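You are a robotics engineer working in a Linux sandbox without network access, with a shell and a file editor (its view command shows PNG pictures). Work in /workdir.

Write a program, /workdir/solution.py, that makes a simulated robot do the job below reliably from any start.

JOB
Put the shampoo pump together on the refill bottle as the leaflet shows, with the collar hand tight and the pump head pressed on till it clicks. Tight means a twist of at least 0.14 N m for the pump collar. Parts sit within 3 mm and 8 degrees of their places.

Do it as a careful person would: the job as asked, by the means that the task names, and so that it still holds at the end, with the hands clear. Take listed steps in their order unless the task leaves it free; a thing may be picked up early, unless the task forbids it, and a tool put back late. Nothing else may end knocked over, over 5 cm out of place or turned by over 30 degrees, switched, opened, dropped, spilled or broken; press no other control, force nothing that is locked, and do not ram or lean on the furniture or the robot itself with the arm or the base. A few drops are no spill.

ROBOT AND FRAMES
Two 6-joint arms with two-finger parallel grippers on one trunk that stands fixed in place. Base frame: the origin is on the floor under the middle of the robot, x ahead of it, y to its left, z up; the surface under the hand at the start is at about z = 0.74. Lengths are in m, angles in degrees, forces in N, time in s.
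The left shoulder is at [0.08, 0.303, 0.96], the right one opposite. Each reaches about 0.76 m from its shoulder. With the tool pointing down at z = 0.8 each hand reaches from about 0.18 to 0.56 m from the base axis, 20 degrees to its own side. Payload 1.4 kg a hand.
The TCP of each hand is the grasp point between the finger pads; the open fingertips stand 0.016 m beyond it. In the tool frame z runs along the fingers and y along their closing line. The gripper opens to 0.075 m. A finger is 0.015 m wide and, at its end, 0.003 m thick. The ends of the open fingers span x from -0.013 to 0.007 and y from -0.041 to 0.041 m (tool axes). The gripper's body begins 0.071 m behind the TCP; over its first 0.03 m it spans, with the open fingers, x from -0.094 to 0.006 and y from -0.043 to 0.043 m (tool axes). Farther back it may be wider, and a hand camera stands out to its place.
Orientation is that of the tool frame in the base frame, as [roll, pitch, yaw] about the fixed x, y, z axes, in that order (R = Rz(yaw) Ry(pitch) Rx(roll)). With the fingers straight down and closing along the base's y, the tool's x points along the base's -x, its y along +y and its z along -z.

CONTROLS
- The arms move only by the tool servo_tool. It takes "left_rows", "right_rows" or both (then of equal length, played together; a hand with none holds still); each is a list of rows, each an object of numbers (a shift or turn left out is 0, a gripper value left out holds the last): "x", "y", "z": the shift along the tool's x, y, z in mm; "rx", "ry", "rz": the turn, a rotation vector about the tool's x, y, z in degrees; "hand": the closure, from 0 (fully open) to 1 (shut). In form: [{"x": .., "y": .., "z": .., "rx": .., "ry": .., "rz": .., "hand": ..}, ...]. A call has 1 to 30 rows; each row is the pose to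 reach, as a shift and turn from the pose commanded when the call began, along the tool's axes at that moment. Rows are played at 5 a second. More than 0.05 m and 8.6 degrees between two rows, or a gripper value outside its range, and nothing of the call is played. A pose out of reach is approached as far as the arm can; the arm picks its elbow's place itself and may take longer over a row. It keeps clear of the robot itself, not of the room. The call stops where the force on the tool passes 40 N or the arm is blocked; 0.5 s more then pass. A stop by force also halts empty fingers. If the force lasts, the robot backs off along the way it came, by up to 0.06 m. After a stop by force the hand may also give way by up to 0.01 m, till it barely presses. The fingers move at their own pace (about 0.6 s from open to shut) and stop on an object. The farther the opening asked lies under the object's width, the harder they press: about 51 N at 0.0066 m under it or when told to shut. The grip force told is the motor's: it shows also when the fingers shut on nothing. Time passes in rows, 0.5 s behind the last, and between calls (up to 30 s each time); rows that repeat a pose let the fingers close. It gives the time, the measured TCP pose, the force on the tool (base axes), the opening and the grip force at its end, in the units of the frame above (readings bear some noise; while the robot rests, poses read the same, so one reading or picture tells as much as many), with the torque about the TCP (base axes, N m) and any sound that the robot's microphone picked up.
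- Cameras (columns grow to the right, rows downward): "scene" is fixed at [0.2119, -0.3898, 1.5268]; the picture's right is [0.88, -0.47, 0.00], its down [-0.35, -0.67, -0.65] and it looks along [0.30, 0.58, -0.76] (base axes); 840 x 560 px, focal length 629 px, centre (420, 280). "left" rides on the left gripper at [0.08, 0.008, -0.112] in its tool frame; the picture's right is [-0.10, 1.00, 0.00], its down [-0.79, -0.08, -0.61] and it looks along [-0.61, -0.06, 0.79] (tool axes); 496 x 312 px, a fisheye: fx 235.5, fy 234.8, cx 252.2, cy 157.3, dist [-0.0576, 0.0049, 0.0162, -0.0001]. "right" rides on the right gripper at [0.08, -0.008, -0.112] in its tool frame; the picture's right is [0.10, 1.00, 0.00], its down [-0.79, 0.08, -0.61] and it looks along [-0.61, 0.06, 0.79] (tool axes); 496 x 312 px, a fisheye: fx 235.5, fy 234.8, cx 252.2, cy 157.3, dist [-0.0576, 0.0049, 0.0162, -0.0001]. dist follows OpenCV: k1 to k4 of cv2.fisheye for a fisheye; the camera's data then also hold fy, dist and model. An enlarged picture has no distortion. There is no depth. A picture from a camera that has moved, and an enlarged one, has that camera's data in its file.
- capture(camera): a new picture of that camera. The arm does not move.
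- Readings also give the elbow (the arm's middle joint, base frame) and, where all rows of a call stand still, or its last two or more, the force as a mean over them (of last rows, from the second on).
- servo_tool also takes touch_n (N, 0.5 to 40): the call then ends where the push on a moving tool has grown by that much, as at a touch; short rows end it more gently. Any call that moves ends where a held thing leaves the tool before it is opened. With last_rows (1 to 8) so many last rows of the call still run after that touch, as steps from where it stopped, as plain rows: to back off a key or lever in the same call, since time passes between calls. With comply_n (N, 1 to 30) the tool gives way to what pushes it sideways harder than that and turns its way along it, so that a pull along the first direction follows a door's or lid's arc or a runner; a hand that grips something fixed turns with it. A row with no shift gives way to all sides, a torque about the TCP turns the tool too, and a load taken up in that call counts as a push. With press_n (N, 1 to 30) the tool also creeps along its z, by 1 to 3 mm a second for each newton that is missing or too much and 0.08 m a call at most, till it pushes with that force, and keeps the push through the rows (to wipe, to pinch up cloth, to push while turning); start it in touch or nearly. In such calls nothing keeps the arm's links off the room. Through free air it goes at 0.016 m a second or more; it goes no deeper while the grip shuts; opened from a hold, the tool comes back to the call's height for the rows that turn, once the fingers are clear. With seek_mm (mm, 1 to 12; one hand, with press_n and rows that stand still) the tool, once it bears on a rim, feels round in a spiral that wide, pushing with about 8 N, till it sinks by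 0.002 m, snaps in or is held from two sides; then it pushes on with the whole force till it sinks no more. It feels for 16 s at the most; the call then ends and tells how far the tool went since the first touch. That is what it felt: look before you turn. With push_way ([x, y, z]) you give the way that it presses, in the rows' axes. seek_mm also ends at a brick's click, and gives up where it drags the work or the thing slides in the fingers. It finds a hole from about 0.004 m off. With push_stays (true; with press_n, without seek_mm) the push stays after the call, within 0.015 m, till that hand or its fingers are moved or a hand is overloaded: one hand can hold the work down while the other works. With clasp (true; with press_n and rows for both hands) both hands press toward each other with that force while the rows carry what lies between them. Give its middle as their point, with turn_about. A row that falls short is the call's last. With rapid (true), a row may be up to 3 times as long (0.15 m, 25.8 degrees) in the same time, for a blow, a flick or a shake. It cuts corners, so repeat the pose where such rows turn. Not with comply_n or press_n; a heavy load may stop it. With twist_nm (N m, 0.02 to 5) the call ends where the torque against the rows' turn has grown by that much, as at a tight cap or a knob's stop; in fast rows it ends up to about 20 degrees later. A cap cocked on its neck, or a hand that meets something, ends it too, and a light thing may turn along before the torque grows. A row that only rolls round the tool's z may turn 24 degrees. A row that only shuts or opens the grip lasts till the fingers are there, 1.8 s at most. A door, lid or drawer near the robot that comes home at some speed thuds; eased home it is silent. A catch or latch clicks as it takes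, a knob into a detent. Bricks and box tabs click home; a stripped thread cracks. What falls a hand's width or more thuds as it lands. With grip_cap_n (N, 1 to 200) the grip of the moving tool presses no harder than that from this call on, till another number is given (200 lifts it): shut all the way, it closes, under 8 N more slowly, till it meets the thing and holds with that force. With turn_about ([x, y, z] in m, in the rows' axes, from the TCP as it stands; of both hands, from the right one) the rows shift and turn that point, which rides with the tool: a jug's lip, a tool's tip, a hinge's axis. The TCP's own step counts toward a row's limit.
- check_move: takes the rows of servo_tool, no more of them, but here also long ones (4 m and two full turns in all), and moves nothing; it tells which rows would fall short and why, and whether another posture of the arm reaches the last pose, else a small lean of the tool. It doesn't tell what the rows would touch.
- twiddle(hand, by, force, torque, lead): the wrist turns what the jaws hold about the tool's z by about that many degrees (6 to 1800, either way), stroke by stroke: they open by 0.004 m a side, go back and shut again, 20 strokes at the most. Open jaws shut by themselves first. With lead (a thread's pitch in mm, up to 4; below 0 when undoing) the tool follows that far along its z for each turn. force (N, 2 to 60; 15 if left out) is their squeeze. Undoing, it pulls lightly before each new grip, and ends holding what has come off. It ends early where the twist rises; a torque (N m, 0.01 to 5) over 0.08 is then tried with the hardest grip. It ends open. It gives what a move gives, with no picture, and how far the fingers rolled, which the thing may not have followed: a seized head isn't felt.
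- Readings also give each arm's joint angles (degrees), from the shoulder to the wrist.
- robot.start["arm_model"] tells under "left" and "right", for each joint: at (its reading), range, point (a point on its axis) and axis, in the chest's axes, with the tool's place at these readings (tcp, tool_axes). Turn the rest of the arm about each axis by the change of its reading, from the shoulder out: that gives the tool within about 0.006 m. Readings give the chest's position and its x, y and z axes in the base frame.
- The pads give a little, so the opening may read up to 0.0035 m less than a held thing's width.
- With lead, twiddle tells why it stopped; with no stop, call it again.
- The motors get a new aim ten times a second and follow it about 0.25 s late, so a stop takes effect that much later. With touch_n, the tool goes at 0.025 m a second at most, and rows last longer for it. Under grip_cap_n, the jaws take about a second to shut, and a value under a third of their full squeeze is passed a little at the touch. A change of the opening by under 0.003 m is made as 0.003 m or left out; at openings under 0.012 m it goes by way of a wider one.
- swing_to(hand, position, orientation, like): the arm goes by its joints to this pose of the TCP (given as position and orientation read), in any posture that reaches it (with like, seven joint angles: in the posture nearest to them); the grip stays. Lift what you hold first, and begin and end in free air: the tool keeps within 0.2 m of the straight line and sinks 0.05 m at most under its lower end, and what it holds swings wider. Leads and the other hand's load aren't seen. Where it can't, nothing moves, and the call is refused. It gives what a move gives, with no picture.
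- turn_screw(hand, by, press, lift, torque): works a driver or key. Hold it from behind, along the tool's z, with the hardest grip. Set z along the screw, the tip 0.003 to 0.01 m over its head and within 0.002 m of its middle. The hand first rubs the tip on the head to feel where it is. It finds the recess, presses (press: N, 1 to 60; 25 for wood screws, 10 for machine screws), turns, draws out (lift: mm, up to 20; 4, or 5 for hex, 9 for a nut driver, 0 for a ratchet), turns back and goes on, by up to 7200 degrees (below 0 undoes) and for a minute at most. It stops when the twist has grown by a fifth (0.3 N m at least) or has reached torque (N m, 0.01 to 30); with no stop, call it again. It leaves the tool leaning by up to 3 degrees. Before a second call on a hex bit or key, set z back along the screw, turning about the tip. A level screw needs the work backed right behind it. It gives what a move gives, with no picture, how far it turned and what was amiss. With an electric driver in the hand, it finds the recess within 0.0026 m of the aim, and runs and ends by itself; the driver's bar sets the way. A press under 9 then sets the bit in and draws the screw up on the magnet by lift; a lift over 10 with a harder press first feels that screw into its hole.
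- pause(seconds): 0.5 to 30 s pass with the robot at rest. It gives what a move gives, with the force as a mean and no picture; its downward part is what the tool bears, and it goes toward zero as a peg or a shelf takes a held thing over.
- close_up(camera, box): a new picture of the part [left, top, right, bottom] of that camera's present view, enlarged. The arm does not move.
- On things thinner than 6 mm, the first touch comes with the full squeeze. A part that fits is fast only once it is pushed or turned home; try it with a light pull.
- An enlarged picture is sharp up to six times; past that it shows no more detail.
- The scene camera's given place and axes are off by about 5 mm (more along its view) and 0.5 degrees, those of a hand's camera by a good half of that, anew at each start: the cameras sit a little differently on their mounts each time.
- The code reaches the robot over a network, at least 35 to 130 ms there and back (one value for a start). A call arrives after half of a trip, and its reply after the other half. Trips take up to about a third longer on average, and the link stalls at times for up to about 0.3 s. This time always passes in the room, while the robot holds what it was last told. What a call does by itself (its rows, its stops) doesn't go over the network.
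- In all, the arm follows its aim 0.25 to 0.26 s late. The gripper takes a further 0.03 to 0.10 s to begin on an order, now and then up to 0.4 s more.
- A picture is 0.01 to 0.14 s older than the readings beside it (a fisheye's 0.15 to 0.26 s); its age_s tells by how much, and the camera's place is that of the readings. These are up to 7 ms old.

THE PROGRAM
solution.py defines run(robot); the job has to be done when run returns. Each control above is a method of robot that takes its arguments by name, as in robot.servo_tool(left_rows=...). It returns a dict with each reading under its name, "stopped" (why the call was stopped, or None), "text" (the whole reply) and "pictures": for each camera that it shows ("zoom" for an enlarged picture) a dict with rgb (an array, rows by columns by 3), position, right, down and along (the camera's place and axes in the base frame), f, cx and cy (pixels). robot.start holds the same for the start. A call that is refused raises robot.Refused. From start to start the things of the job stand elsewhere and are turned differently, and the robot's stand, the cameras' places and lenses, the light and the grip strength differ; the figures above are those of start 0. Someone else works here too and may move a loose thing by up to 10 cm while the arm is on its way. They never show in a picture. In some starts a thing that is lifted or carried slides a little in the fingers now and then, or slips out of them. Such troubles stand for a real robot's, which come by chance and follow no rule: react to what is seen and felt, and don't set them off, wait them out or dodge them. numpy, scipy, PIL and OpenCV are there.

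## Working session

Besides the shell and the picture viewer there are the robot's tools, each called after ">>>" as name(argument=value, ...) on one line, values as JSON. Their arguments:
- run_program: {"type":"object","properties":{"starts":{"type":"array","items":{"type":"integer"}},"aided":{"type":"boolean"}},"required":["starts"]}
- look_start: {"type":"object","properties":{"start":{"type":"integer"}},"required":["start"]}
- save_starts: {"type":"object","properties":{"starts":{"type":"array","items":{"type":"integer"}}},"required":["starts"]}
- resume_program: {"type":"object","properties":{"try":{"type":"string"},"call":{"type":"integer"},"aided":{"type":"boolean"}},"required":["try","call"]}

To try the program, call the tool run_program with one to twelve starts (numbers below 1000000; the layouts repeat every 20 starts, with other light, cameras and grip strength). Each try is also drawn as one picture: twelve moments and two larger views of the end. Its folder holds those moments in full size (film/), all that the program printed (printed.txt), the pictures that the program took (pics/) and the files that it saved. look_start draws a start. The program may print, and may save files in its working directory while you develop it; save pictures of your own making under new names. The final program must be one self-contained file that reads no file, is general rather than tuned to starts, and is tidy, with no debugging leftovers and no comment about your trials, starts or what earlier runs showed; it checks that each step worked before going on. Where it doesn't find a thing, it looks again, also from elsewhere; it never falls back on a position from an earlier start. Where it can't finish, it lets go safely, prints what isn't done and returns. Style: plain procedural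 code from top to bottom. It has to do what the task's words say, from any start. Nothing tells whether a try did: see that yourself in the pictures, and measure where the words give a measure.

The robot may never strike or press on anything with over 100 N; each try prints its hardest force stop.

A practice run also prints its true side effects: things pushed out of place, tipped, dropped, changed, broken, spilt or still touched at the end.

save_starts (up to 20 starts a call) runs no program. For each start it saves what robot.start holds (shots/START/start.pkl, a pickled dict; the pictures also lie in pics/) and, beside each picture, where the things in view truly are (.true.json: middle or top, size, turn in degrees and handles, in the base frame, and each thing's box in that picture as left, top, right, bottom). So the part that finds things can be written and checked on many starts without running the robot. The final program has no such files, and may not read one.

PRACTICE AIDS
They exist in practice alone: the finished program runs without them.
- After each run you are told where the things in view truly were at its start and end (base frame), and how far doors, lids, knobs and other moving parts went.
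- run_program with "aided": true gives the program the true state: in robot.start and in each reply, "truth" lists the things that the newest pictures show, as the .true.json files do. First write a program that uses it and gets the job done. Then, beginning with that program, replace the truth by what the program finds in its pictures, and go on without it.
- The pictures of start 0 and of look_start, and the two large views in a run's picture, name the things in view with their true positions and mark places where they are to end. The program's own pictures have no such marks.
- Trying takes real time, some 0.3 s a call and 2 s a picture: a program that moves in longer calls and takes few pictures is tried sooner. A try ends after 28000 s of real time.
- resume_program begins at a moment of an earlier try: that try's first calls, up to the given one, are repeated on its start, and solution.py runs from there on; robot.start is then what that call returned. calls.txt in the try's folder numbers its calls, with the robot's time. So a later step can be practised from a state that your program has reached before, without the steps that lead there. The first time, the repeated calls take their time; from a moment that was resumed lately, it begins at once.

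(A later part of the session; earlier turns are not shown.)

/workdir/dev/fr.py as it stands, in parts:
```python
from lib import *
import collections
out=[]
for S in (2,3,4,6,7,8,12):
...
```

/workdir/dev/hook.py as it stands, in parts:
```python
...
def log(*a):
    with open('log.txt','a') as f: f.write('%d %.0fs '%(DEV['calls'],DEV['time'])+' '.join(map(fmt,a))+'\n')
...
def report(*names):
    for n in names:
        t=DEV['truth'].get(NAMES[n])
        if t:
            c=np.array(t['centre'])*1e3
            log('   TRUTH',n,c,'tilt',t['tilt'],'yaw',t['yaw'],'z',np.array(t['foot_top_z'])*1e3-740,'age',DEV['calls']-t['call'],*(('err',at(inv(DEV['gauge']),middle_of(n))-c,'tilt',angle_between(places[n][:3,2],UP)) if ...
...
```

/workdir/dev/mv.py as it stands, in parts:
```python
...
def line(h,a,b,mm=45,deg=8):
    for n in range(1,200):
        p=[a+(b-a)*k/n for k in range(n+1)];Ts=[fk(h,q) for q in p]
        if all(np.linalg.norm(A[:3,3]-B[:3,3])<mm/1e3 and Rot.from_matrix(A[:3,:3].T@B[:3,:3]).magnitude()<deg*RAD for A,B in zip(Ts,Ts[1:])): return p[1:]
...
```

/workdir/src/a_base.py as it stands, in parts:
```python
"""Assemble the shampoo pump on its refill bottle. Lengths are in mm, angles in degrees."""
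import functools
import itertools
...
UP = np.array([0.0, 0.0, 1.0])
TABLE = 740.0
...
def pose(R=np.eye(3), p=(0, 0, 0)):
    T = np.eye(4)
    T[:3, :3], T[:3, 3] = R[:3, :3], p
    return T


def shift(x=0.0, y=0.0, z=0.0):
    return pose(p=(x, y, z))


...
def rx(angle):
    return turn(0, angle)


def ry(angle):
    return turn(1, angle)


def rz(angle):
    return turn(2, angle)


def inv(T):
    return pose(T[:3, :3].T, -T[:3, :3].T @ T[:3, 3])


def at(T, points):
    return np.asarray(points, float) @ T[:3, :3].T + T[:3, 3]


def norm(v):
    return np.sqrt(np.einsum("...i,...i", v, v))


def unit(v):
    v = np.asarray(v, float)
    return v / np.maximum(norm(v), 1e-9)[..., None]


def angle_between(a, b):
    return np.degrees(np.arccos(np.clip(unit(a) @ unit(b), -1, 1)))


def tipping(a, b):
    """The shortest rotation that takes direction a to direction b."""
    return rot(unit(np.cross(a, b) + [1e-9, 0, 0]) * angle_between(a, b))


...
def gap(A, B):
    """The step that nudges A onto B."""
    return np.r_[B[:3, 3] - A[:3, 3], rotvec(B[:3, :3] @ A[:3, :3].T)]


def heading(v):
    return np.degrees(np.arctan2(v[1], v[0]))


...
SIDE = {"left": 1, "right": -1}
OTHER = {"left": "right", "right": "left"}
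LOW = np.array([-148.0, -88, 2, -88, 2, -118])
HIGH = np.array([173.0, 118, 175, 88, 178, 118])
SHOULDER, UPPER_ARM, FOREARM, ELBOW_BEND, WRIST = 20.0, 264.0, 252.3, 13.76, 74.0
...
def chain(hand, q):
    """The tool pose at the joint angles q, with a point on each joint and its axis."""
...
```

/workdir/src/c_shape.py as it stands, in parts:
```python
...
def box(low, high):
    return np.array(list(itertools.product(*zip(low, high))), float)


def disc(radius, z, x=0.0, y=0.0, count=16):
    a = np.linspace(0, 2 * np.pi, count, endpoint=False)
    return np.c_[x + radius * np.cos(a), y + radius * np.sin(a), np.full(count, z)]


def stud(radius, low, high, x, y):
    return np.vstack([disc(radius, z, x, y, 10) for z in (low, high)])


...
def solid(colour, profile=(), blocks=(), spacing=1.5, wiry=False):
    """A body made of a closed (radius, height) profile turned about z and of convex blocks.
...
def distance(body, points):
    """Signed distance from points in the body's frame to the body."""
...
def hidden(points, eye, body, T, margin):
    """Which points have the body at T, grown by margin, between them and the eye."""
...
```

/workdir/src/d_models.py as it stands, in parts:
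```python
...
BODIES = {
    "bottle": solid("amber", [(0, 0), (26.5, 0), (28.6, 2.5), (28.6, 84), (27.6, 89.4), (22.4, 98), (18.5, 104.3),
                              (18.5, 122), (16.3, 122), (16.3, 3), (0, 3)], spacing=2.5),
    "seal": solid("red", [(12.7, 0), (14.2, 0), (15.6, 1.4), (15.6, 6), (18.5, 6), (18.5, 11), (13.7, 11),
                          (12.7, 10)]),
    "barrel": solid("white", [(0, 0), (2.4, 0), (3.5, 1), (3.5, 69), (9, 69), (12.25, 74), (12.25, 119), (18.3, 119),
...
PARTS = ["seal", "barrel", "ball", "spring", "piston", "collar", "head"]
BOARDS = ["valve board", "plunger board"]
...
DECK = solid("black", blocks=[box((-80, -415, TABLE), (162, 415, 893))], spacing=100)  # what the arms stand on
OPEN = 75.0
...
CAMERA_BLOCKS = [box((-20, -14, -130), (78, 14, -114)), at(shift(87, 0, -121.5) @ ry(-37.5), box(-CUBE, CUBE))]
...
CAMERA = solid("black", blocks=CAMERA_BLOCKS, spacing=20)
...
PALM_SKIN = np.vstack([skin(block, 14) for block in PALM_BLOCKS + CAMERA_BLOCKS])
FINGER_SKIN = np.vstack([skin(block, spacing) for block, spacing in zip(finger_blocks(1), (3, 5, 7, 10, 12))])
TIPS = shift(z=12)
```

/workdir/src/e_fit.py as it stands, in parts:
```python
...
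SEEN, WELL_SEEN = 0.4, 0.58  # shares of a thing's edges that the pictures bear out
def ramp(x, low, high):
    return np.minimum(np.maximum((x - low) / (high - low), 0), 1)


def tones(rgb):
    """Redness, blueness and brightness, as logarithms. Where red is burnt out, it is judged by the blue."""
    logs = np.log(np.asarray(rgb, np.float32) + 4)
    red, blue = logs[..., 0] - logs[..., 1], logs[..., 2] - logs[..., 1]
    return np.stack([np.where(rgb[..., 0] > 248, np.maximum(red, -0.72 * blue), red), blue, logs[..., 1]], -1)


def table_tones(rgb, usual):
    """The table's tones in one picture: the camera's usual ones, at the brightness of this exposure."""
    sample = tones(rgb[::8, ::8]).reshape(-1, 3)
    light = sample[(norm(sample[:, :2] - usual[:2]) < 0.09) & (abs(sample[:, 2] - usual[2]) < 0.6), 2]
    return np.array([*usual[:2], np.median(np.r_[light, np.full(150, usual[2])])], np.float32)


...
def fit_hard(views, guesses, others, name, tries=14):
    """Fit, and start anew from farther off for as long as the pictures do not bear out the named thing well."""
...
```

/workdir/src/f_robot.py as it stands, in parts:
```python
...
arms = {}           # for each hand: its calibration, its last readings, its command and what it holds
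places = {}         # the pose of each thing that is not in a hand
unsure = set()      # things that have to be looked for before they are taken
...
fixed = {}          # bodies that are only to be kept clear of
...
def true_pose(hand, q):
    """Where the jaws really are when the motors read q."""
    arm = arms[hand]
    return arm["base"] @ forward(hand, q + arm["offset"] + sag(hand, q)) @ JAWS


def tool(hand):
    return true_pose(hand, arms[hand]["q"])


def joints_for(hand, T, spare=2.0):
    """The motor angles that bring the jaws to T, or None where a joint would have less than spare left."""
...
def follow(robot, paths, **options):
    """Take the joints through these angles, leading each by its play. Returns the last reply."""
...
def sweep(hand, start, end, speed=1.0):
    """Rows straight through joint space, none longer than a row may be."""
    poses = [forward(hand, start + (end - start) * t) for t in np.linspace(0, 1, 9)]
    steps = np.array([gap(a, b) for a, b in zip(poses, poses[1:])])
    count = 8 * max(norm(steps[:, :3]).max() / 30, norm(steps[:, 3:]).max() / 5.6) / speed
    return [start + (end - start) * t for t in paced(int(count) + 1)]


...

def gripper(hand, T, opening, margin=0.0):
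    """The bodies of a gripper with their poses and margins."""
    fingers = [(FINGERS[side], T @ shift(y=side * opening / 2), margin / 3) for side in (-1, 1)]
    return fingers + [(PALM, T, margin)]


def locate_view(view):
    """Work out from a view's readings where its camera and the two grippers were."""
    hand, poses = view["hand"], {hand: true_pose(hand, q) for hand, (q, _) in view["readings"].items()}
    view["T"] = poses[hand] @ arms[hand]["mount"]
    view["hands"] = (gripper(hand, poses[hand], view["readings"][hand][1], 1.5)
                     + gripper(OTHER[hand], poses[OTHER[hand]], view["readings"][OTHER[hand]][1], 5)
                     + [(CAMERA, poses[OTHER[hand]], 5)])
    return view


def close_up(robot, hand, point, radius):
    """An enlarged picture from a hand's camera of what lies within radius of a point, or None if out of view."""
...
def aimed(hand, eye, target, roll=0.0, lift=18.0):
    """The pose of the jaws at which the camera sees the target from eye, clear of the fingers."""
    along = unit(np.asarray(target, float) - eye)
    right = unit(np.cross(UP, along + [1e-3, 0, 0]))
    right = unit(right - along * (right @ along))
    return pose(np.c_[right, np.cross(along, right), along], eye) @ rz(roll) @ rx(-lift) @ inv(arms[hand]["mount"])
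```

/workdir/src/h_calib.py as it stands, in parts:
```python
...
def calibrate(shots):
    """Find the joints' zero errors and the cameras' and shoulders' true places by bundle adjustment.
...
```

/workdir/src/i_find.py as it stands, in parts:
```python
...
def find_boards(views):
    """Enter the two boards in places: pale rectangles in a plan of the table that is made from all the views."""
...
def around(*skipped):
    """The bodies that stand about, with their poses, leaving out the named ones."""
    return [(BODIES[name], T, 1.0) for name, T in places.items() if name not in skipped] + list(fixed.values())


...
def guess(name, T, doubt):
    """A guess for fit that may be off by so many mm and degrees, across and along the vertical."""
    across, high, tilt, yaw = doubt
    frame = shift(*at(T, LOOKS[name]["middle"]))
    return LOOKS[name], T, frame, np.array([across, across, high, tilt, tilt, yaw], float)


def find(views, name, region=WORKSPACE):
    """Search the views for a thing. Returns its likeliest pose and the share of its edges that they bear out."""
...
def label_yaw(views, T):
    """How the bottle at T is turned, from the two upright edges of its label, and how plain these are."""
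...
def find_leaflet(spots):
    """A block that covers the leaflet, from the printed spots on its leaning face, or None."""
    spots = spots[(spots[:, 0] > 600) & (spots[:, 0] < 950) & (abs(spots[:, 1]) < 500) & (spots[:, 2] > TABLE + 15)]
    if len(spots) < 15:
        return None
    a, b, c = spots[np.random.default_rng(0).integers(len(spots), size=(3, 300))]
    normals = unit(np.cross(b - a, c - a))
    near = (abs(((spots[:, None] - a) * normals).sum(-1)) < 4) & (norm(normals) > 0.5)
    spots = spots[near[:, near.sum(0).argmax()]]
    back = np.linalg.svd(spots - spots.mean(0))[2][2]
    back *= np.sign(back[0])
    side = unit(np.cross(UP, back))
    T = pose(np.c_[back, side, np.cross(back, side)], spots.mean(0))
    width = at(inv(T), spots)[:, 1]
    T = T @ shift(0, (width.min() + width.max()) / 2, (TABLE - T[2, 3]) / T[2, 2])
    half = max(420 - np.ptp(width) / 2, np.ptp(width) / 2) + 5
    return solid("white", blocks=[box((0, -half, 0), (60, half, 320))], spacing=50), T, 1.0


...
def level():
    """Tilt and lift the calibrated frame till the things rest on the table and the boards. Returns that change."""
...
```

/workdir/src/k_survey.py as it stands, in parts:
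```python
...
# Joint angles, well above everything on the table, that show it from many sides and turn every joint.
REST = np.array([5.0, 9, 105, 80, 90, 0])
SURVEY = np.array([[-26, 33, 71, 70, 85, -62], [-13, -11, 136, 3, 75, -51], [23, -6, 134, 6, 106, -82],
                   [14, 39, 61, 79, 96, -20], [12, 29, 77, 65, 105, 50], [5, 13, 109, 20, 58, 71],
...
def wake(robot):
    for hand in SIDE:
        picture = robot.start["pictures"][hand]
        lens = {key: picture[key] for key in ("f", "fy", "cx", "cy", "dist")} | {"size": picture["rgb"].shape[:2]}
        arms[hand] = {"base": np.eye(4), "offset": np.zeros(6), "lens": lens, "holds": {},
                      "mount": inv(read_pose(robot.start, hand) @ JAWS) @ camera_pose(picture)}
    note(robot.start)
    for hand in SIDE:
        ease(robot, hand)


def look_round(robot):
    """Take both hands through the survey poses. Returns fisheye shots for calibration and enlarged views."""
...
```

```bash
cd /workdir && cat > src/j_plan.py <<'E'


# ---------------------------------------------------------------- keeping clear

LIMBS = [solid("white", blocks=[stud(radius, -30, length + 30, 0, 0)], spacing=100)
         for radius, length in ((48, UPPER_ARM), (45, FOREARM), (40, WRIST), (33, 70))]
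GIVE = 3.0  # fingertips may come this much closer to the table and the boards than to anything else
BOUNDS = np.array([[60, -560, TABLE - GIVE], [760, 640, 1500]])
REST = np.array([5.0, 9, 105, 80, 90, 0])


def joints(hand, q):
    """Where the shoulder, the elbow, the two wrist joints and the wrist's motor are."""
    _, points, axes = chain(hand, q + arms[hand]["offset"])
    return at(arms[hand]["base"], [*points[1:5], points[4] + 62 * SIDE[hand] * axes[4]])


def limbs(hand, q, margin):
    ends = joints(hand, q)
    return [(body, pose(tipping(UP, b - a), a), margin) for body, a, b in zip(LIMBS, ends, ends[1:])]


def arm_bodies(hand, q, opening, margin=7.0):
    T = true_pose(hand, q)
    return gripper(T, opening, margin) + [(CAMERA, T, margin)] + limbs(hand, q, margin)


def things(*skipped):
    """The bodies that stand in the way, leaving out the named ones."""
    return [(BODIES[name], shift(z=-GIVE * (name in BOARDS)) @ T, 0)
            for name, T in places.items() if name not in skipped] + list(fixed.values())


def obstacles(hand, *skipped):
    """What a hand has to keep clear of, leaving out the named things."""
    other = OTHER[hand]
    loads = [(BODIES[name], tool(other) @ H, 0) for name, H in arms[other]["holds"].items() if name not in skipped]
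    return things(*skipped) + loads + arm_bodies(other, arms[other]["q"], arms[other]["opening"])


def shell(*openings):
    """Points on a gripper whose jaws stand at these openings."""
    fingers = np.vstack([FINGER_SKIN + [0, opening / 2, 0] for opening in openings])
    return np.vstack([fingers, fingers * [1, -1, 1], PALM_SKIN])


def room(points, bodies, spare=0.0, most=8.0):
    """The least distance, up to most, from points to bodies, less what each point is to have to spare."""
    spare, columns = spare + np.zeros(len(points)), points.T.copy()
    low, high = (columns - spare).min(1), (columns + spare).max(1)
    for body, T, margin in bodies:
        middle, reach = at(T, body["middle"]), abs(T[:3, :3]) @ body["half"] + margin + max(most, 0)
        if (middle - reach < high).all() and (middle + reach > low).all():
            near = (abs(columns - middle[:, None]) - reach[:, None]).max(0) < spare
            if near.any():
                most = min(most, (distance(body, at(inv(T), points[near])) - spare[near]).min() - margin)
    return most


def clearance(hand, q, points, bodies, most=8.0):
    """The room round an arm at q that carries these points. Those far from the fingertips need more of it."""
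    T, ends = true_pose(hand, q), joints(hand, q)
    spare = 0.035 * np.hypot(points[:, 0], points[:, 2] - 12)
    points = at(T, points)
    columns = points.T.copy()
    most = min(most, *((columns - spare).min(1) - BOUNDS[0]), *(BOUNDS[1] - columns.max(1)))
    most = min(most, ends[:, 2].min() - 46 - TABLE)
    if abs(q[3]) > 70 or abs(q[4] - 90) > 45:
        most = room(at(T, CAMERA_BLOCKS[1]), limbs(hand, q, -15)[:3], 0, most)
    if most > 0:
        most = room(points, bodies, spare, most)
    return room(np.vstack([np.linspace(ends[1], ends[2], 7), ends[3:]]), bodies, 50, most)


def laden(hand):
    """Points on a gripper and on what it holds."""
    loads = [at(H, BODIES[name]["skin"]) for name, H in arms[hand]["holds"].items()]
    return np.vstack([shell(arms[hand]["opening"]), *loads])


def route(hand, goal):
    """Joint angles to pass through on a clear way to the goal, or None."""
    start, points, bodies, rng = arms[hand]["q"], laden(hand), obstacles(hand), np.random.default_rng(0)
    ends = [(true_pose(hand, q)[:3, 3], clearance(hand, q, points, bodies, 20) - 1.5) for q in (start, goal)]

    def passable(q):
        p = true_pose(hand, q)[:3, 3]
        return clearance(hand, q, points, bodies, 20) > min(16, *(free + 0.1 * norm(p - end) for end, free in ends))

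    @functools.cache
    def clear(i, j):
        rows = sweep(hand, nodes[i], nodes[j], 0.6)
        return all(passable(rows[k]) for k in rng.permutation(len(rows)))

    nodes = [start, goal]
    if clear(0, 1):
        return [goal]
    ways_out = (lambda T, d: shift(z=d) @ T), (lambda T, d: T @ shift(z=-d))
    extra = [joints_for(hand, out(true_pose(hand, q), d)) for q in nodes for d in (30, 70, 120) for out in ways_out]
    extra += [start + (goal - start) * t - [0, back, 0, 0, 0, 0] for t in (0, 0.5, 1) for back in (8, 20)] + [REST]
    extra += [start + (goal - start) * rng.random() + rng.normal([0, -10, 0, 0, 0, 0], 20) for _ in range(50)]
    nodes += [q for q in extra if q is not None and (q > LOW + 2).all() and (q < HIGH - 2).all() and passable(q)]
    effort = norm((np.array(nodes)[:, None] - nodes) * [1, 1, 1, 0.6, 0.5, 0.4]) + 5
    ways = [list(itertools.pairwise((0, *via, 1))) for count in (1, 2, 3)
            for via in itertools.permutations(range(2, min(len(nodes), 70 if count < 3 else 22)), count)]
    for way in sorted(ways, key=lambda way: sum(effort[leg] for leg in way)):
        if all(clear(*leg) for leg in (way[0], way[-1], *way)):
            return [nodes[j] for _, j in way]
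    return None


# ---------------------------------------------------------------- choosing grasps

FORCE = {"bottle": 35, "seal": 8, "barrel": 25, "ball": 8, "spring": 8, "piston": 12, "collar": 20, "head": 25}
# Where a thing may be taken: the height on it, its width there, and how far out on the fingers.
SPOTS = {"bottle": [(113, 37, 8)], "seal": [(8.5, 37, 12)], "ball": [(6.5, 13, 11.5)], "spring": [(23, 17.8, 10)],
         "barrel": [(88, 24.5, 7), (96, 24.5, 7), (103, 24.5, 7), (109, 24.5, 8), (127, 26, 12)],
         "piston": [(41, 11.8, 11.5)], "collar": [(22, 45.8, 7)], "head": [(17.5, 28, 10)]}
# Where it may also be taken to be passed on to the other hand.
PASSING_SPOTS = {"seal": [(3.5, 31.2, 13)], "barrel": [(81, 24.5, 9)], "ball": [], "spring": [(7, 17.8, 10)],
                 "piston": [(20, 11.8, 11.5)], "collar": [(12, 45.8, 7)], "head": [(5, 20.8, 11.5)]}
# For each part: what it is lined up with, and the heights of its foot over the bottle's foot at which it begins
# to fit closely, at which it may be let go at the most, and at which it comes to rest.
Seat = collections.namedtuple("Seat", "base entry drop height")
SEATS = {"seal": Seat("bottle", 122, 120, 116), "barrel": Seat("seal", 58, 48, 8),
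         "ball": Seat("barrel", 139, 142, 80.5), "spring": Seat("barrel", 139, 130, 95),
         "piston": Seat("barrel", 139, 128, 125), "collar": Seat("barrel", 143, 119, 117),
         "head": Seat("piston", 175, 166, 163)}
TIGHT = 107.0  # the height of the collar's foot when it is screwed home
AZIMUTHS = np.arange(0, 360, 15)
# A hand, the pose of its jaws in a thing's frame, the thing's width there, and how wide the jaws open for it.
Grasp = collections.namedtuple("Grasp", "hand pose width opening")


def stack_top():
    return max(at(places[name], BODIES[name]["skin"])[:, 2].max() for name in built)


def free_hands():
    return [hand for hand in SIDE if not arms[hand]["holds"]]


def grip_pose(height, lean, out):
    """The jaws in a thing's frame, closing across its axis and leaning from it."""
    return shift(z=height) @ ry(180 + lean) @ shift(1, 0, -out)


def backed(T, away):
    """The jaws at T, drawn back as nearly upward as can be without a move along their closing line."""
    return shift(*away * unit(UP - T[:3, 1] * T[2, 1])) @ T


def drawn(T, away):
    """The jaws at T, drawn back along the fingers."""
    return T @ shift(z=-away)


def hover(name):
    """How far back from its grasp the jaws wait, clear of a thing."""
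    return 85.0 if name == "bottle" and "piston" in built else 50.0


def strain(q):
    """A penalty for joint angles close to their ends, or with the arm stretched out."""
    return ramp(np.minimum(q - LOW, HIGH - q), 14, 2).sum() + 2 * ramp(q[2], 55, 25)


def rating(hand, poses, points, bodies, least):
    """The room that a hand has through these poses, up to 8, less its strain; -99 where that is under least."""
    free, postures = 8, []
    for T in poses[::-1]:
        postures.append(joints_for(hand, T, 3))
        if postures[-1] is None:
            return -99
    for q in postures[::-1]:
        if (free := clearance(hand, q, points, bodies, free)) < least:
            return -99
    return free - max(map(strain, postures))


def lowest(name, G, width):
    """The lowest height to which a part held at G can be brought, with room for the jaws to open."""
    points, bodies = shell(width + 0.6, width + 7), [(BODIES[part], places[part], 0) for part in built]
    heights = np.arange(SEATS[name].height, SEATS[name].drop + 0.1, 1.5)
    return next((z for z in heights if room(at(places["bottle"] @ shift(z=z) @ G, points), bodies) > 0), None)


def grasps(name, spots, leans):
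    """The grasps that a thing's own shape allows: the jaws in its frame at azimuth 0, the width, and the azimuths."""
    own = [(BODIES[part], inv(places[name]) @ places[part], 0) for part in (built if name in built else [name])]
    for (height, width, out), lean in itertools.product(spots, leans):
        G, points = grip_pose(height, lean, out), shell(width + 4)
        fits = [room(at(rz(a) @ G, points), own) > 1.6 for a in (AZIMUTHS if name in ("head", "bottle") else [0])]
        if any(fits):
            yield G, width, np.broadcast_to(fits, AZIMUTHS.shape)


def ways_to_take(hand, name, T, G, width, allowed):
    """For each azimuth, how well a hand can take a thing at T, and how wide it should open for it."""
    bodies, results = obstacles(hand, *(built if name in built else [name])), []
    for azimuth, allow in zip(AZIMUTHS, allowed):
        best, P = (-99, 0), T @ rz(azimuth) @ G
        if allow and P[2, 2] < -0.25 and joints_for(hand, P, 3) is not None:
            poses = [backed(P, away) for away in (0, 12, 28, hover(name))]
            for play in (8, 5.5, 3.5):
                if best[0] < play - 1:
                    opening = min(width + 2 * play, OPEN)
                    value = rating(hand, poses, shell(opening, width), bodies, 1)
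                    if value > best[0]:
                        own = room(np.vstack([at(P, shell(opening)) for P in poses[:3]]), [(BODIES[name], T, 0)])
                        best = max(best, (min(value, own) if own > 2 else -99, opening))
        results.append(best)
    return np.array(results).T


def ways_to_leave(hand, name, goal, G, width):
    """For each azimuth, how well a hand can bring a thing down to its goal and leave it there."""
    low, high = 0, hover(name)
    if name in SEATS:
        if (height := lowest(name, G, width)) is None:
            return np.full(len(AZIMUTHS), -99.0)
        low, high = height - SEATS[name].height, stack_top() + 12 - goal[2, 3]
    bodies, points = things(name, *built), shell(width + 20)
    heights = (low, (low + high) / 2, max(high, low + 30))
    return np.array([rating(hand, [shift(z=up) @ goal @ rz(azimuth) @ G for up in heights], points, bodies, 4)
                     for azimuth in AZIMUTHS]) - low / 10 - 3 * (1 + G[2, 2])


def stances(name):
    """The poses that a lying thing may be taken to have: the spring is the same at both ends."""
    return [places[name]] + [places[name] @ shift(z=2 * BODIES[name]["middle"][2]) @ rx(180)] * (name == "spring")


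def choose_grasp(name, goal):
    """The best grasp for taking a thing straight to a goal, with its rating and the stance that it goes with."""
    options, keyed = [(-99, None, None)], name in ("head", "bottle")
    spots = [(places["collar"][2, 3] - TABLE + 18, 45.8, 8)] if name in built and "collar" in built else SPOTS[name]
    for (G, width, allowed), hand, T in itertools.product(grasps(name, spots, range(-110, 111, 10)), free_hands(),
                                                          stances(name)):
        here, openings = ways_to_take(hand, name, T, G, width, allowed)
        if here.max() > -50:
            there = ways_to_leave(hand, name, goal, G, width)
            score = here + (there if keyed else there.max())
            k = score.argmax()
            options.append((score[k], Grasp(hand, rz(AZIMUTHS[k]) @ G, width, openings[k]), T))
    return max(options, key=lambda option: option[0])


def meeting_poses(hand, rng):
    """Easy poses of a hand in the free air between the two arms."""
    poses = [pose(R, rng.uniform([290, -130, 900], [470, 130, 1080])) for R in Rotation.random(2500, rng).as_matrix()]
    return [T for T in poses if joints_for(hand, T, 12) is not None]


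def meeting(name, giving, taking, poses):
    """The best of these poses for one hand to hold a thing out to the other, with its rating."""
    giver, taker, step, options = giving.hand, taking.hand, inv(giving.pose) @ taking.pose, [(-99, None)]
    carried = np.vstack([shell(giving.width + 14), at(inv(giving.pose), BODIES[name]["skin"])])
    for T in [T for T in poses if joints_for(taker, T @ step, 10) is not None][:12]:
        first, second = joints_for(giver, T), joints_for(taker, T @ step)
        bodies = things(name) + [(body, P, 15) for body, P, _ in things(name)]
        given = rating(giver, [T, drawn(T, 50)], carried, bodies + limbs(taker, second, 15), 4)
        taken = rating(taker, [T @ step, drawn(T @ step, 50)], shell(taking.opening), bodies + limbs(giver, first, 15), 4)
        options.append((given + taken - (norm(first - REST) + norm(second - REST)) / 60, T))
    return max(options, key=lambda option: option[0])


def choose_handover(name, goal):
    """The best way to take a thing in one hand and pass it to the other, which brings it to the goal.

    Returns its rating, the two grasps, the stance that they go with, and where the first hand holds the thing out.
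    """
    rng, pairs = np.random.default_rng(0), []
    takers = {hand: [] for hand in SIDE}
    for (G, width, allowed), hand in itertools.product(grasps(name, SPOTS[name], range(-110, 111, 10)), SIDE):
        there = ways_to_leave(hand, name, goal, G, width)
        there = np.where(allowed, there if name == "head" else there.max(), -99)
        takers[hand] += [(value, Grasp(hand, rz(azimuth) @ G, width, width + 16))
                         for value, azimuth in zip(there, AZIMUTHS) if value > -50]
    loose = list(grasps(name, SPOTS[name] + PASSING_SPOTS[name], range(-180, 180, 15)))
    for (G, width, allowed), hand, T in itertools.product(loose, SIDE, stances(name)):
        for here, opening, azimuth in zip(*ways_to_take(hand, name, T, G, width, allowed), AZIMUTHS):
            if here > -50:
                giving = Grasp(hand, rz(azimuth) @ G, width, opening)
                pairs += [(here + there + rng.normal(0, 2), here + there, giving, taking, T)
                          for there, taking in takers[OTHER[hand]]]
    poses, options = {hand: meeting_poses(hand, rng) for hand in SIDE}, [(-99, None, None, None, None)]
    for _, value, giving, taking, T in sorted(pairs, key=lambda pair: -pair[0])[:3000]:
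        bodies = gripper(giving.pose, giving.width + 10, 6) + gripper(giving.pose, giving.width, 6)
        points = at(taking.pose, shell(taking.opening, taking.width))
        free = room(points, bodies + [(CAMERA, giving.pose, 6)])
        if free > 2 and room(at(drawn(taking.pose, 20), shell(taking.opening)), bodies) > 2:
            ease_of_it, P = meeting(name, giving, taking, poses[giving.hand])
            options.append((value + 1.5 * free + ease_of_it, giving, taking, T, P))
            if sum(option[0] > -50 for option in options) > 30:
                break
    return max(options, key=lambda option: option[0])


def collar_grip(azimuth):
    """The pose of the jaws that turn the collar, at an azimuth in the base frame."""
    return pose(rz(azimuth), places["collar"][:3, 3]) @ grip_pose(24, 0, 6)


def choose_hold():
    """How one hand holds the bottle while the other turns the collar.

    Returns a rating, the grasp on the bottle, and the azimuths from which and to which a stroke may go.
    """
    foot, azimuths, options = places["bottle"][:3, 3], np.arange(0, 720, 10), [(-99, None, 0, 0)]
    for hand, lean, azimuth in itertools.product(SIDE, (72, 64), range(0, 360, 5)):
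        T = pose(rz(azimuth), foot) @ grip_pose(80, lean, 9)
        held = rating(hand, [backed(T, away) for away in (0, 40, 85)], shell(OPEN), things(*built), 1)
        if held > -50:
            bodies = things(*built) + arm_bodies(hand, joints_for(hand, T), 57)
            ok = [rating(OTHER[hand], [shift(z=up) @ collar_grip(a) for up in (TIGHT - SEATS["collar"].height, 40)],
                         shell(62), bodies, 3) > -50 for a in azimuths[:36]] * 2
            runs = [[a for a, _ in run] for good, run in itertools.groupby(zip(azimuths, ok), lambda x: x[1]) if good]
            run = max(runs, key=len, default=[0])
            span, middle = min(run[-1] - run[0], 160), (run[0] + run[-1]) / 2
            if span >= 30:
                options.append((held + span / 15, Grasp(hand, inv(places["bottle"]) @ T, 57.2, OPEN),
                                middle + span / 2, middle - span / 2))
    return max(options, key=lambda option: option[0])
E
python3 - <<'E'
def edit(f,pairs):
    s=open(f).read()
    for a,b in pairs:
        assert s.count(a)>=1,(f,a,s.count(a))
        s=s.replace(a,b)
    open(f,'w').write(s)
edit('/workdir/src/a_base.py',[('import functools','import collections\nimport functools')])
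edit('/workdir/src/f_robot.py',[('def gripper(hand, T, opening','def gripper(T, opening'),
('''    view["hands"] = (gripper(hand, poses[hand], view["readings"][hand][1], 1.5)
                     + gripper(OTHER[hand], poses[OTHER[hand]], view["readings"][OTHER[hand]][1], 5)
                     + [(CAMERA, poses[OTHER[hand]], 5)])
''','''    other = OTHER[hand]
    view["hands"] = (gripper(poses[hand], view["readings"][hand][1], 1.5)
                     + gripper(poses[other], view["readings"][other][1], 5) + [(CAMERA, poses[other], 5)])
''')])
edit('/workdir/src/k_survey.py',[('REST = np.array([5.0, 9, 105, 80, 90, 0])\n',''),('"lens": lens, "holds": {},','"lens": lens, "holds": {}, "shut": False,')])
open('/workdir/src/k_survey.py','a').write('''

def survey(robot):
    """Look round, calibrate the arms, and enter everything that is seen in places."""
    wake(robot)
    shots, views = look_round(robot)
    spots = calibrate(shots)
    for hand, arm in arms.items():
        arm["table"] = np.median([tones(view["rgb"][::8, ::8]) for view in views if view["hand"] == hand], (0, 1, 2))
    for view in views:
        locate_view(view)["table"] = table_tones(view["rgb"], arms[view["hand"]]["table"])
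    fixed.update(deck=(DECK, np.eye(4), 1.0), leaflet=find_leaflet(spots))
    find_boards(views)
    for name in ("bottle", "collar", "piston", "seal", "barrel", "head", "spring", "ball"):
        T, support = find(views, name)
        if support > SEEN:
            places[name] = T
        if support < 0.65:
            unsure.add(name)
    fixed["leaflet"] = find_leaflet(at(level(), spots))
''')
edit('/workdir/src/i_find.py',[('''"""A block that covers the leaflet, from the printed spots on its leaning face, or None."""''','''"""A block that covers the leaflet, from the printed spots on its leaning face; else a wall behind the things."""'''),
('''    if len(spots) < 15:
        return None
''','''    if len(spots) < 15:
        return solid("white", blocks=[box((690, -600, TABLE), (750, 600, TABLE + 320))], spacing=50), np.eye(4), 1.0
''')])
E
cat > src/l_look.py <<'E'


# ---------------------------------------------------------------- going places and looking at things

def travel(robot, hand, *goals):
    """Take an arm on a clear way to the first of these postures that it can get to."""
    way = next((way for goal in goals if goal is not None and (way := route(hand, goal))), None)
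    if way is None:
        raise RuntimeError(f"the {hand} arm has no clear way")
    path = [q for a, b in itertools.pairwise([arms[hand]["q"], *way]) for q in sweep(hand, a, b)]
    if follow(robot, {hand: path})["stopped"] or abs(arms[hand]["q"] - way[-1]).max() > 6:
        log("  off", hand, arms[hand]["q"], way[-1])  # DEBUG
        raise RuntimeError(f"the {hand} arm did not get through")


def park(robot, hand):
    if abs(arms[hand]["q"] - REST).max() > 5:
        travel(robot, hand, REST)


def viewpoints(hand, target, distances, elevations, bodies):
    """Clear postures in which a hand's camera faces a target: joint angles, and where the camera then is."""
    points, found = laden(hand), []
    for away, azimuth, elevation in itertools.product(distances, range(0, 360, 20), elevations):
        eye = target + at(rz(azimuth) @ ry(-elevation), [away, 0, 0])
        postures = [joints_for(hand, aimed(hand, eye, target, roll), 6) for roll in range(-135, 181, 45)]
        for q in sorted((q for q in postures if q is not None), key=lambda q: norm(q - REST)):
            if clearance(hand, q, points, bodies, 18) >= 18:
                found.append((q, eye))
                break
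    return found


def exposure(points, eye, bodies):
    """The share of the points that an eye sees past the bodies."""
    seen = np.ones(len(points), bool)
    for body, T, margin in bodies:
        seen[seen] = ~hidden(points[seen], eye, body, T, min(margin, 2))
    return seen.mean()


def next_view(robot, hand, options, target, eyes):
    """Go to the viewpoint that adds most to those in eyes. Options hold joint angles, eye and exposure."""
    def worth(option):
        q, eye, seen = option
        fresh = min([angle_between(eye - target, other - target) for other in eyes] + [65]) / 65
        return seen * fresh - abs(q - arms[hand]["q"]).max() / 600 - norm(eye - target) / 1000

    for q, eye, _ in sorted(options, key=worth, reverse=True)[:5]:
        if route(hand, q) is not None:
            travel(robot, hand, q)
            eyes.append(eye)
            return True
    return False


def look_at(robot, hand, name, middle, radius):
    """Enlarged views from three sides of the place where a thing is sought."""
    park(robot, OTHER[hand])
    points, others = middle + disc(min(radius / 2, 25), 0), around(name, *built * (name in built))
    elevations, options = (25, 40) if name == "bottle" else (38, 55, 72), []
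    for away in (165, 240, 330):
        if len(options) < 6:
            options += [(q, eye, exposure(points, eye, others))
                        for q, eye in viewpoints(hand, middle, [away + 0.7 * radius], elevations, obstacles(hand))]
    eyes = []
    views = [close_up(robot, hand, middle, radius) for _ in range(3) if next_view(robot, hand, options, middle, eyes)]
    return [view for view in views if view]


def middle_of(name, T=None):
    return at(places[name] if T is None else T, BODIES[name]["middle"])


def set_bottle(T):
    """Enter the bottle, with all that is on it, upright at the place and turn of T."""
    T = shift(*T[:3, 3]) @ rz(heading(T[:3, 0]))
    change = T @ inv(places.get("bottle", T))
    places.update({name: change @ places.get(name, T) for name in built})


def search(robot, hand, name, middle, radius, least):
    """Look for a thing within radius of a point, and enter it where it is seen. Returns whether it is."""
    views = look_at(robot, hand, name, middle, radius)
    T, support = find(views, name, middle[:2] + [[-radius], [radius]]) if len(views) > 1 else (None, 0)
    if support > least and name == "bottle":
        set_bottle(pose(places.get(name, T), T[:3, 3]))
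    elif support > least:
        places[name] = T
    return support > least


def locate(robot, name):
    """Measure a thing from close by. Where it is not where it was, search farther and farther from there."""
    def looker(middle, turn=0):
        hands = sorted(free_hands(), key=lambda hand: -SIDE[hand] * middle[1])
        return hands[turn % len(hands)]

    near = BODIES[name]["radius"] + 25
    last = middle_of(name) if name in places else np.array([480, 300 if name in PARTS[:4] else -100, TABLE + 20])
    tiles = [np.array([x, y, last[2]]) for x in (310, 530) for y in (-300, -110, 90, 290, 470)]
    found = name in places and search(robot, looker(last), name, last, near, SEEN + 0.05)
    for turn, middle in [(0, last), (1, last), *((0, tile) for tile in sorted(tiles, key=lambda t: norm(t - last)))]:
        found = found or (search(robot, looker(middle, turn), name, middle, 140, 0.3)
                          and search(robot, looker(middle_of(name), turn), name, middle_of(name), near, SEEN))
    if not found:
        raise RuntimeError(f"the {name} is nowhere to be seen")
    unsure.discard(name)
    report(name)  # DEBUG


def views_of(robot, hand, middle, radius):
    """What a hand's camera shows of a place, and the other one's if that is near. The first sets the frame."""
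    views = [close_up(robot, eye, middle, radius) for eye in (hand, OTHER[hand])
             if norm((tool(eye) @ arms[eye]["mount"])[:3, 3] - middle) < 380]
    return [dict(view, doubt=view["doubt"] * (0.2 if view["hand"] == hand else 2)) for view in views if view]


def refit(robot, hand, name, doubt):
    """Correct the place of a thing that a hand is about to take, by that hand's picture."""
    middle, radius = middle_of(name), BODIES[name]["radius"] + 12
    if name == "bottle":
        middle, radius = at(places[name], 90 * UP), 55
    view = close_up(robot, hand, middle, radius)
    views = [dict(view, doubt=view["doubt"] / 5)] if view else []
    poses, support, _ = fit_hard(views, {name: guess(name, places[name], doubt)}, around(name), name, 8)
    log("refit", name, support[name], gap(places[name], poses[name]))  # DEBUG
    if support[name] < SEEN - 0.1 * (name in ("ball", "spring")):
        raise RuntimeError(f"the {name} is not where it was")
    if name in built:
        set_bottle(shift(*middle_of(name, poses[name]) - middle_of(name)) @ places["bottle"])
    else:
        places[name] = poses[name]


def mouth(name):
    """The middle of the top of a thing on the bottle."""
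    return at(places[name], UP * 2 * BODIES[name]["middle"][2])


def watch(robot, hand, name):
    """Take the other hand's camera to where it sees from the side how a held part goes onto the bottle."""
    watcher, target, q = OTHER[hand], mouth(SEATS[name].base), arms[hand]["q"]
    foot = at(tool(hand), arms[hand]["holds"][name][:3, 3])
    down = joints_for(hand, shift(z=TABLE + SEATS[name].drop - 10 - foot[2]) @ tool(hand), -30)
    postures = [q for q in (q, down, joints_for(hand, shift(z=45) @ tool(hand), -30)) if q is not None]
    bodies = obstacles(watcher) + [body for q in postures[1:] for body in arm_bodies(hand, q, 65)]
    screen = [body for q in postures[:2] for body in arm_bodies(hand, q, arms[hand]["opening"])]
    points = np.vstack([target + disc(14, 0, count=8), target + disc(9, 12, count=8)])
    options = [(q, eye, exposure(points, eye, screen))
               for q, eye in viewpoints(watcher, target, (200, 260), (6, 18, 30), bodies)]
    seen = next_view(robot, watcher, options, target, [(tool(hand) @ arms[hand]["mount"])[:3, 3]])
    log("watch", seen, len(options), arms[watcher]["q"])  # DEBUG


def measure(robot, hand, name, doubt):
    """Measure a held part against the part that it goes onto. Returns its pose in the bottle's frame."""
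    base, T = SEATS[name].base, tool(hand) @ arms[hand]["holds"][name]
    bottom, top = mouth(base) - 12 * UP, at(T, UP * 2 * BODIES[name]["middle"][2])
    views = views_of(robot, hand, (bottom + top) / 2, norm(top - bottom) / 2 + 22)
    slack = (1.5, 0.3, 1.5, 0.01, 0.01, 0.01) if name == "ball" else (2.5, 0.5, 2.5, 1.5, 5, 3)
    guesses = {name: (BODIES[name], T, tool(hand) @ TIPS, np.array(slack) * doubt),
               base: guess(base, places[base], np.array([2.5, 2, 0.3, 0.01]) * doubt)}
    poses, support, _ = fit_hard(views, guesses, around(base), name, 14 * (name != "ball"))
    if support[base] < SEEN:
        poses, support, _ = fit_hard(views, guesses | {name: (BODIES[name], poses[name], *guesses[name][2:])},
                                     around(base), base)
    log("measure", name, support, "held", gap(T, poses[name]), "base", gap(places[base], poses[base]))  # DEBUG
    if support[base] < SEEN:
        raise RuntimeError(f"the {base} is not where it was")
    if support[name] < 0.3 and name != "ball":
        raise RuntimeError(f"the {name} is not seen in the hand")
    arms[hand]["holds"][name] = inv(tool(hand)) @ poses[name]
    set_bottle(shift(*at(poses[base], at(inv(places[base]), mouth(base))) - mouth(base)) @ places["bottle"])
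    return inv(places["bottle"]) @ poses[name]


def inspect(robot, hand, name, doubt=(1.5, 4, 4, 4)):
    """Measure how a part sits on the bottle, and enter it there. Returns its pose in the bottle's frame, or None."""
    base = "barrel" if name in ("spring", "piston") else "collar" if name == "head" else "bottle"
    top = max(mouth(name)[2], mouth(base)[2])
    views = views_of(robot, hand, np.r_[places["bottle"][:2, 3], top - 25], 50)
    guesses = {name: guess(name, places[name], doubt), base: guess(base, places[base], (2.5, 2, 0.3, 0.01))}
    poses, support, _ = fit_hard(views, guesses, around(name, base), name)
    T = shift(*middle_of(base) - middle_of(base, poses[base])) @ poses[name]
    log("inspect", name, support, inv(places["bottle"]) @ T, "base", gap(places[base], poses[base]))  # DEBUG
    if min(support.values()) < SEEN:
        return None
    places[name] = T
    set_bottle(shift(*middle_of(base, poses[base]) - middle_of(base)) @ places["bottle"])
    return inv(places["bottle"]) @ places[name]


def read_label(robot):
    """Find from its label how the bottle is turned."""
    views = []
    for hand in free_hands():
        views += look_at(robot, hand, "bottle", at(places["bottle"], 50 * UP), 60)
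        yaw, plainness = label_yaw(views, places["bottle"]) if views else (0, 0)
        log("label", yaw, plainness, heading(places["bottle"][:3, 0]))  # DEBUG
        if plainness > 0.25:
            return set_bottle(pose(rz(yaw), places["bottle"][:3, 3]))
    raise RuntimeError("the label is not to be seen")
E
```

```text
(no output)
```

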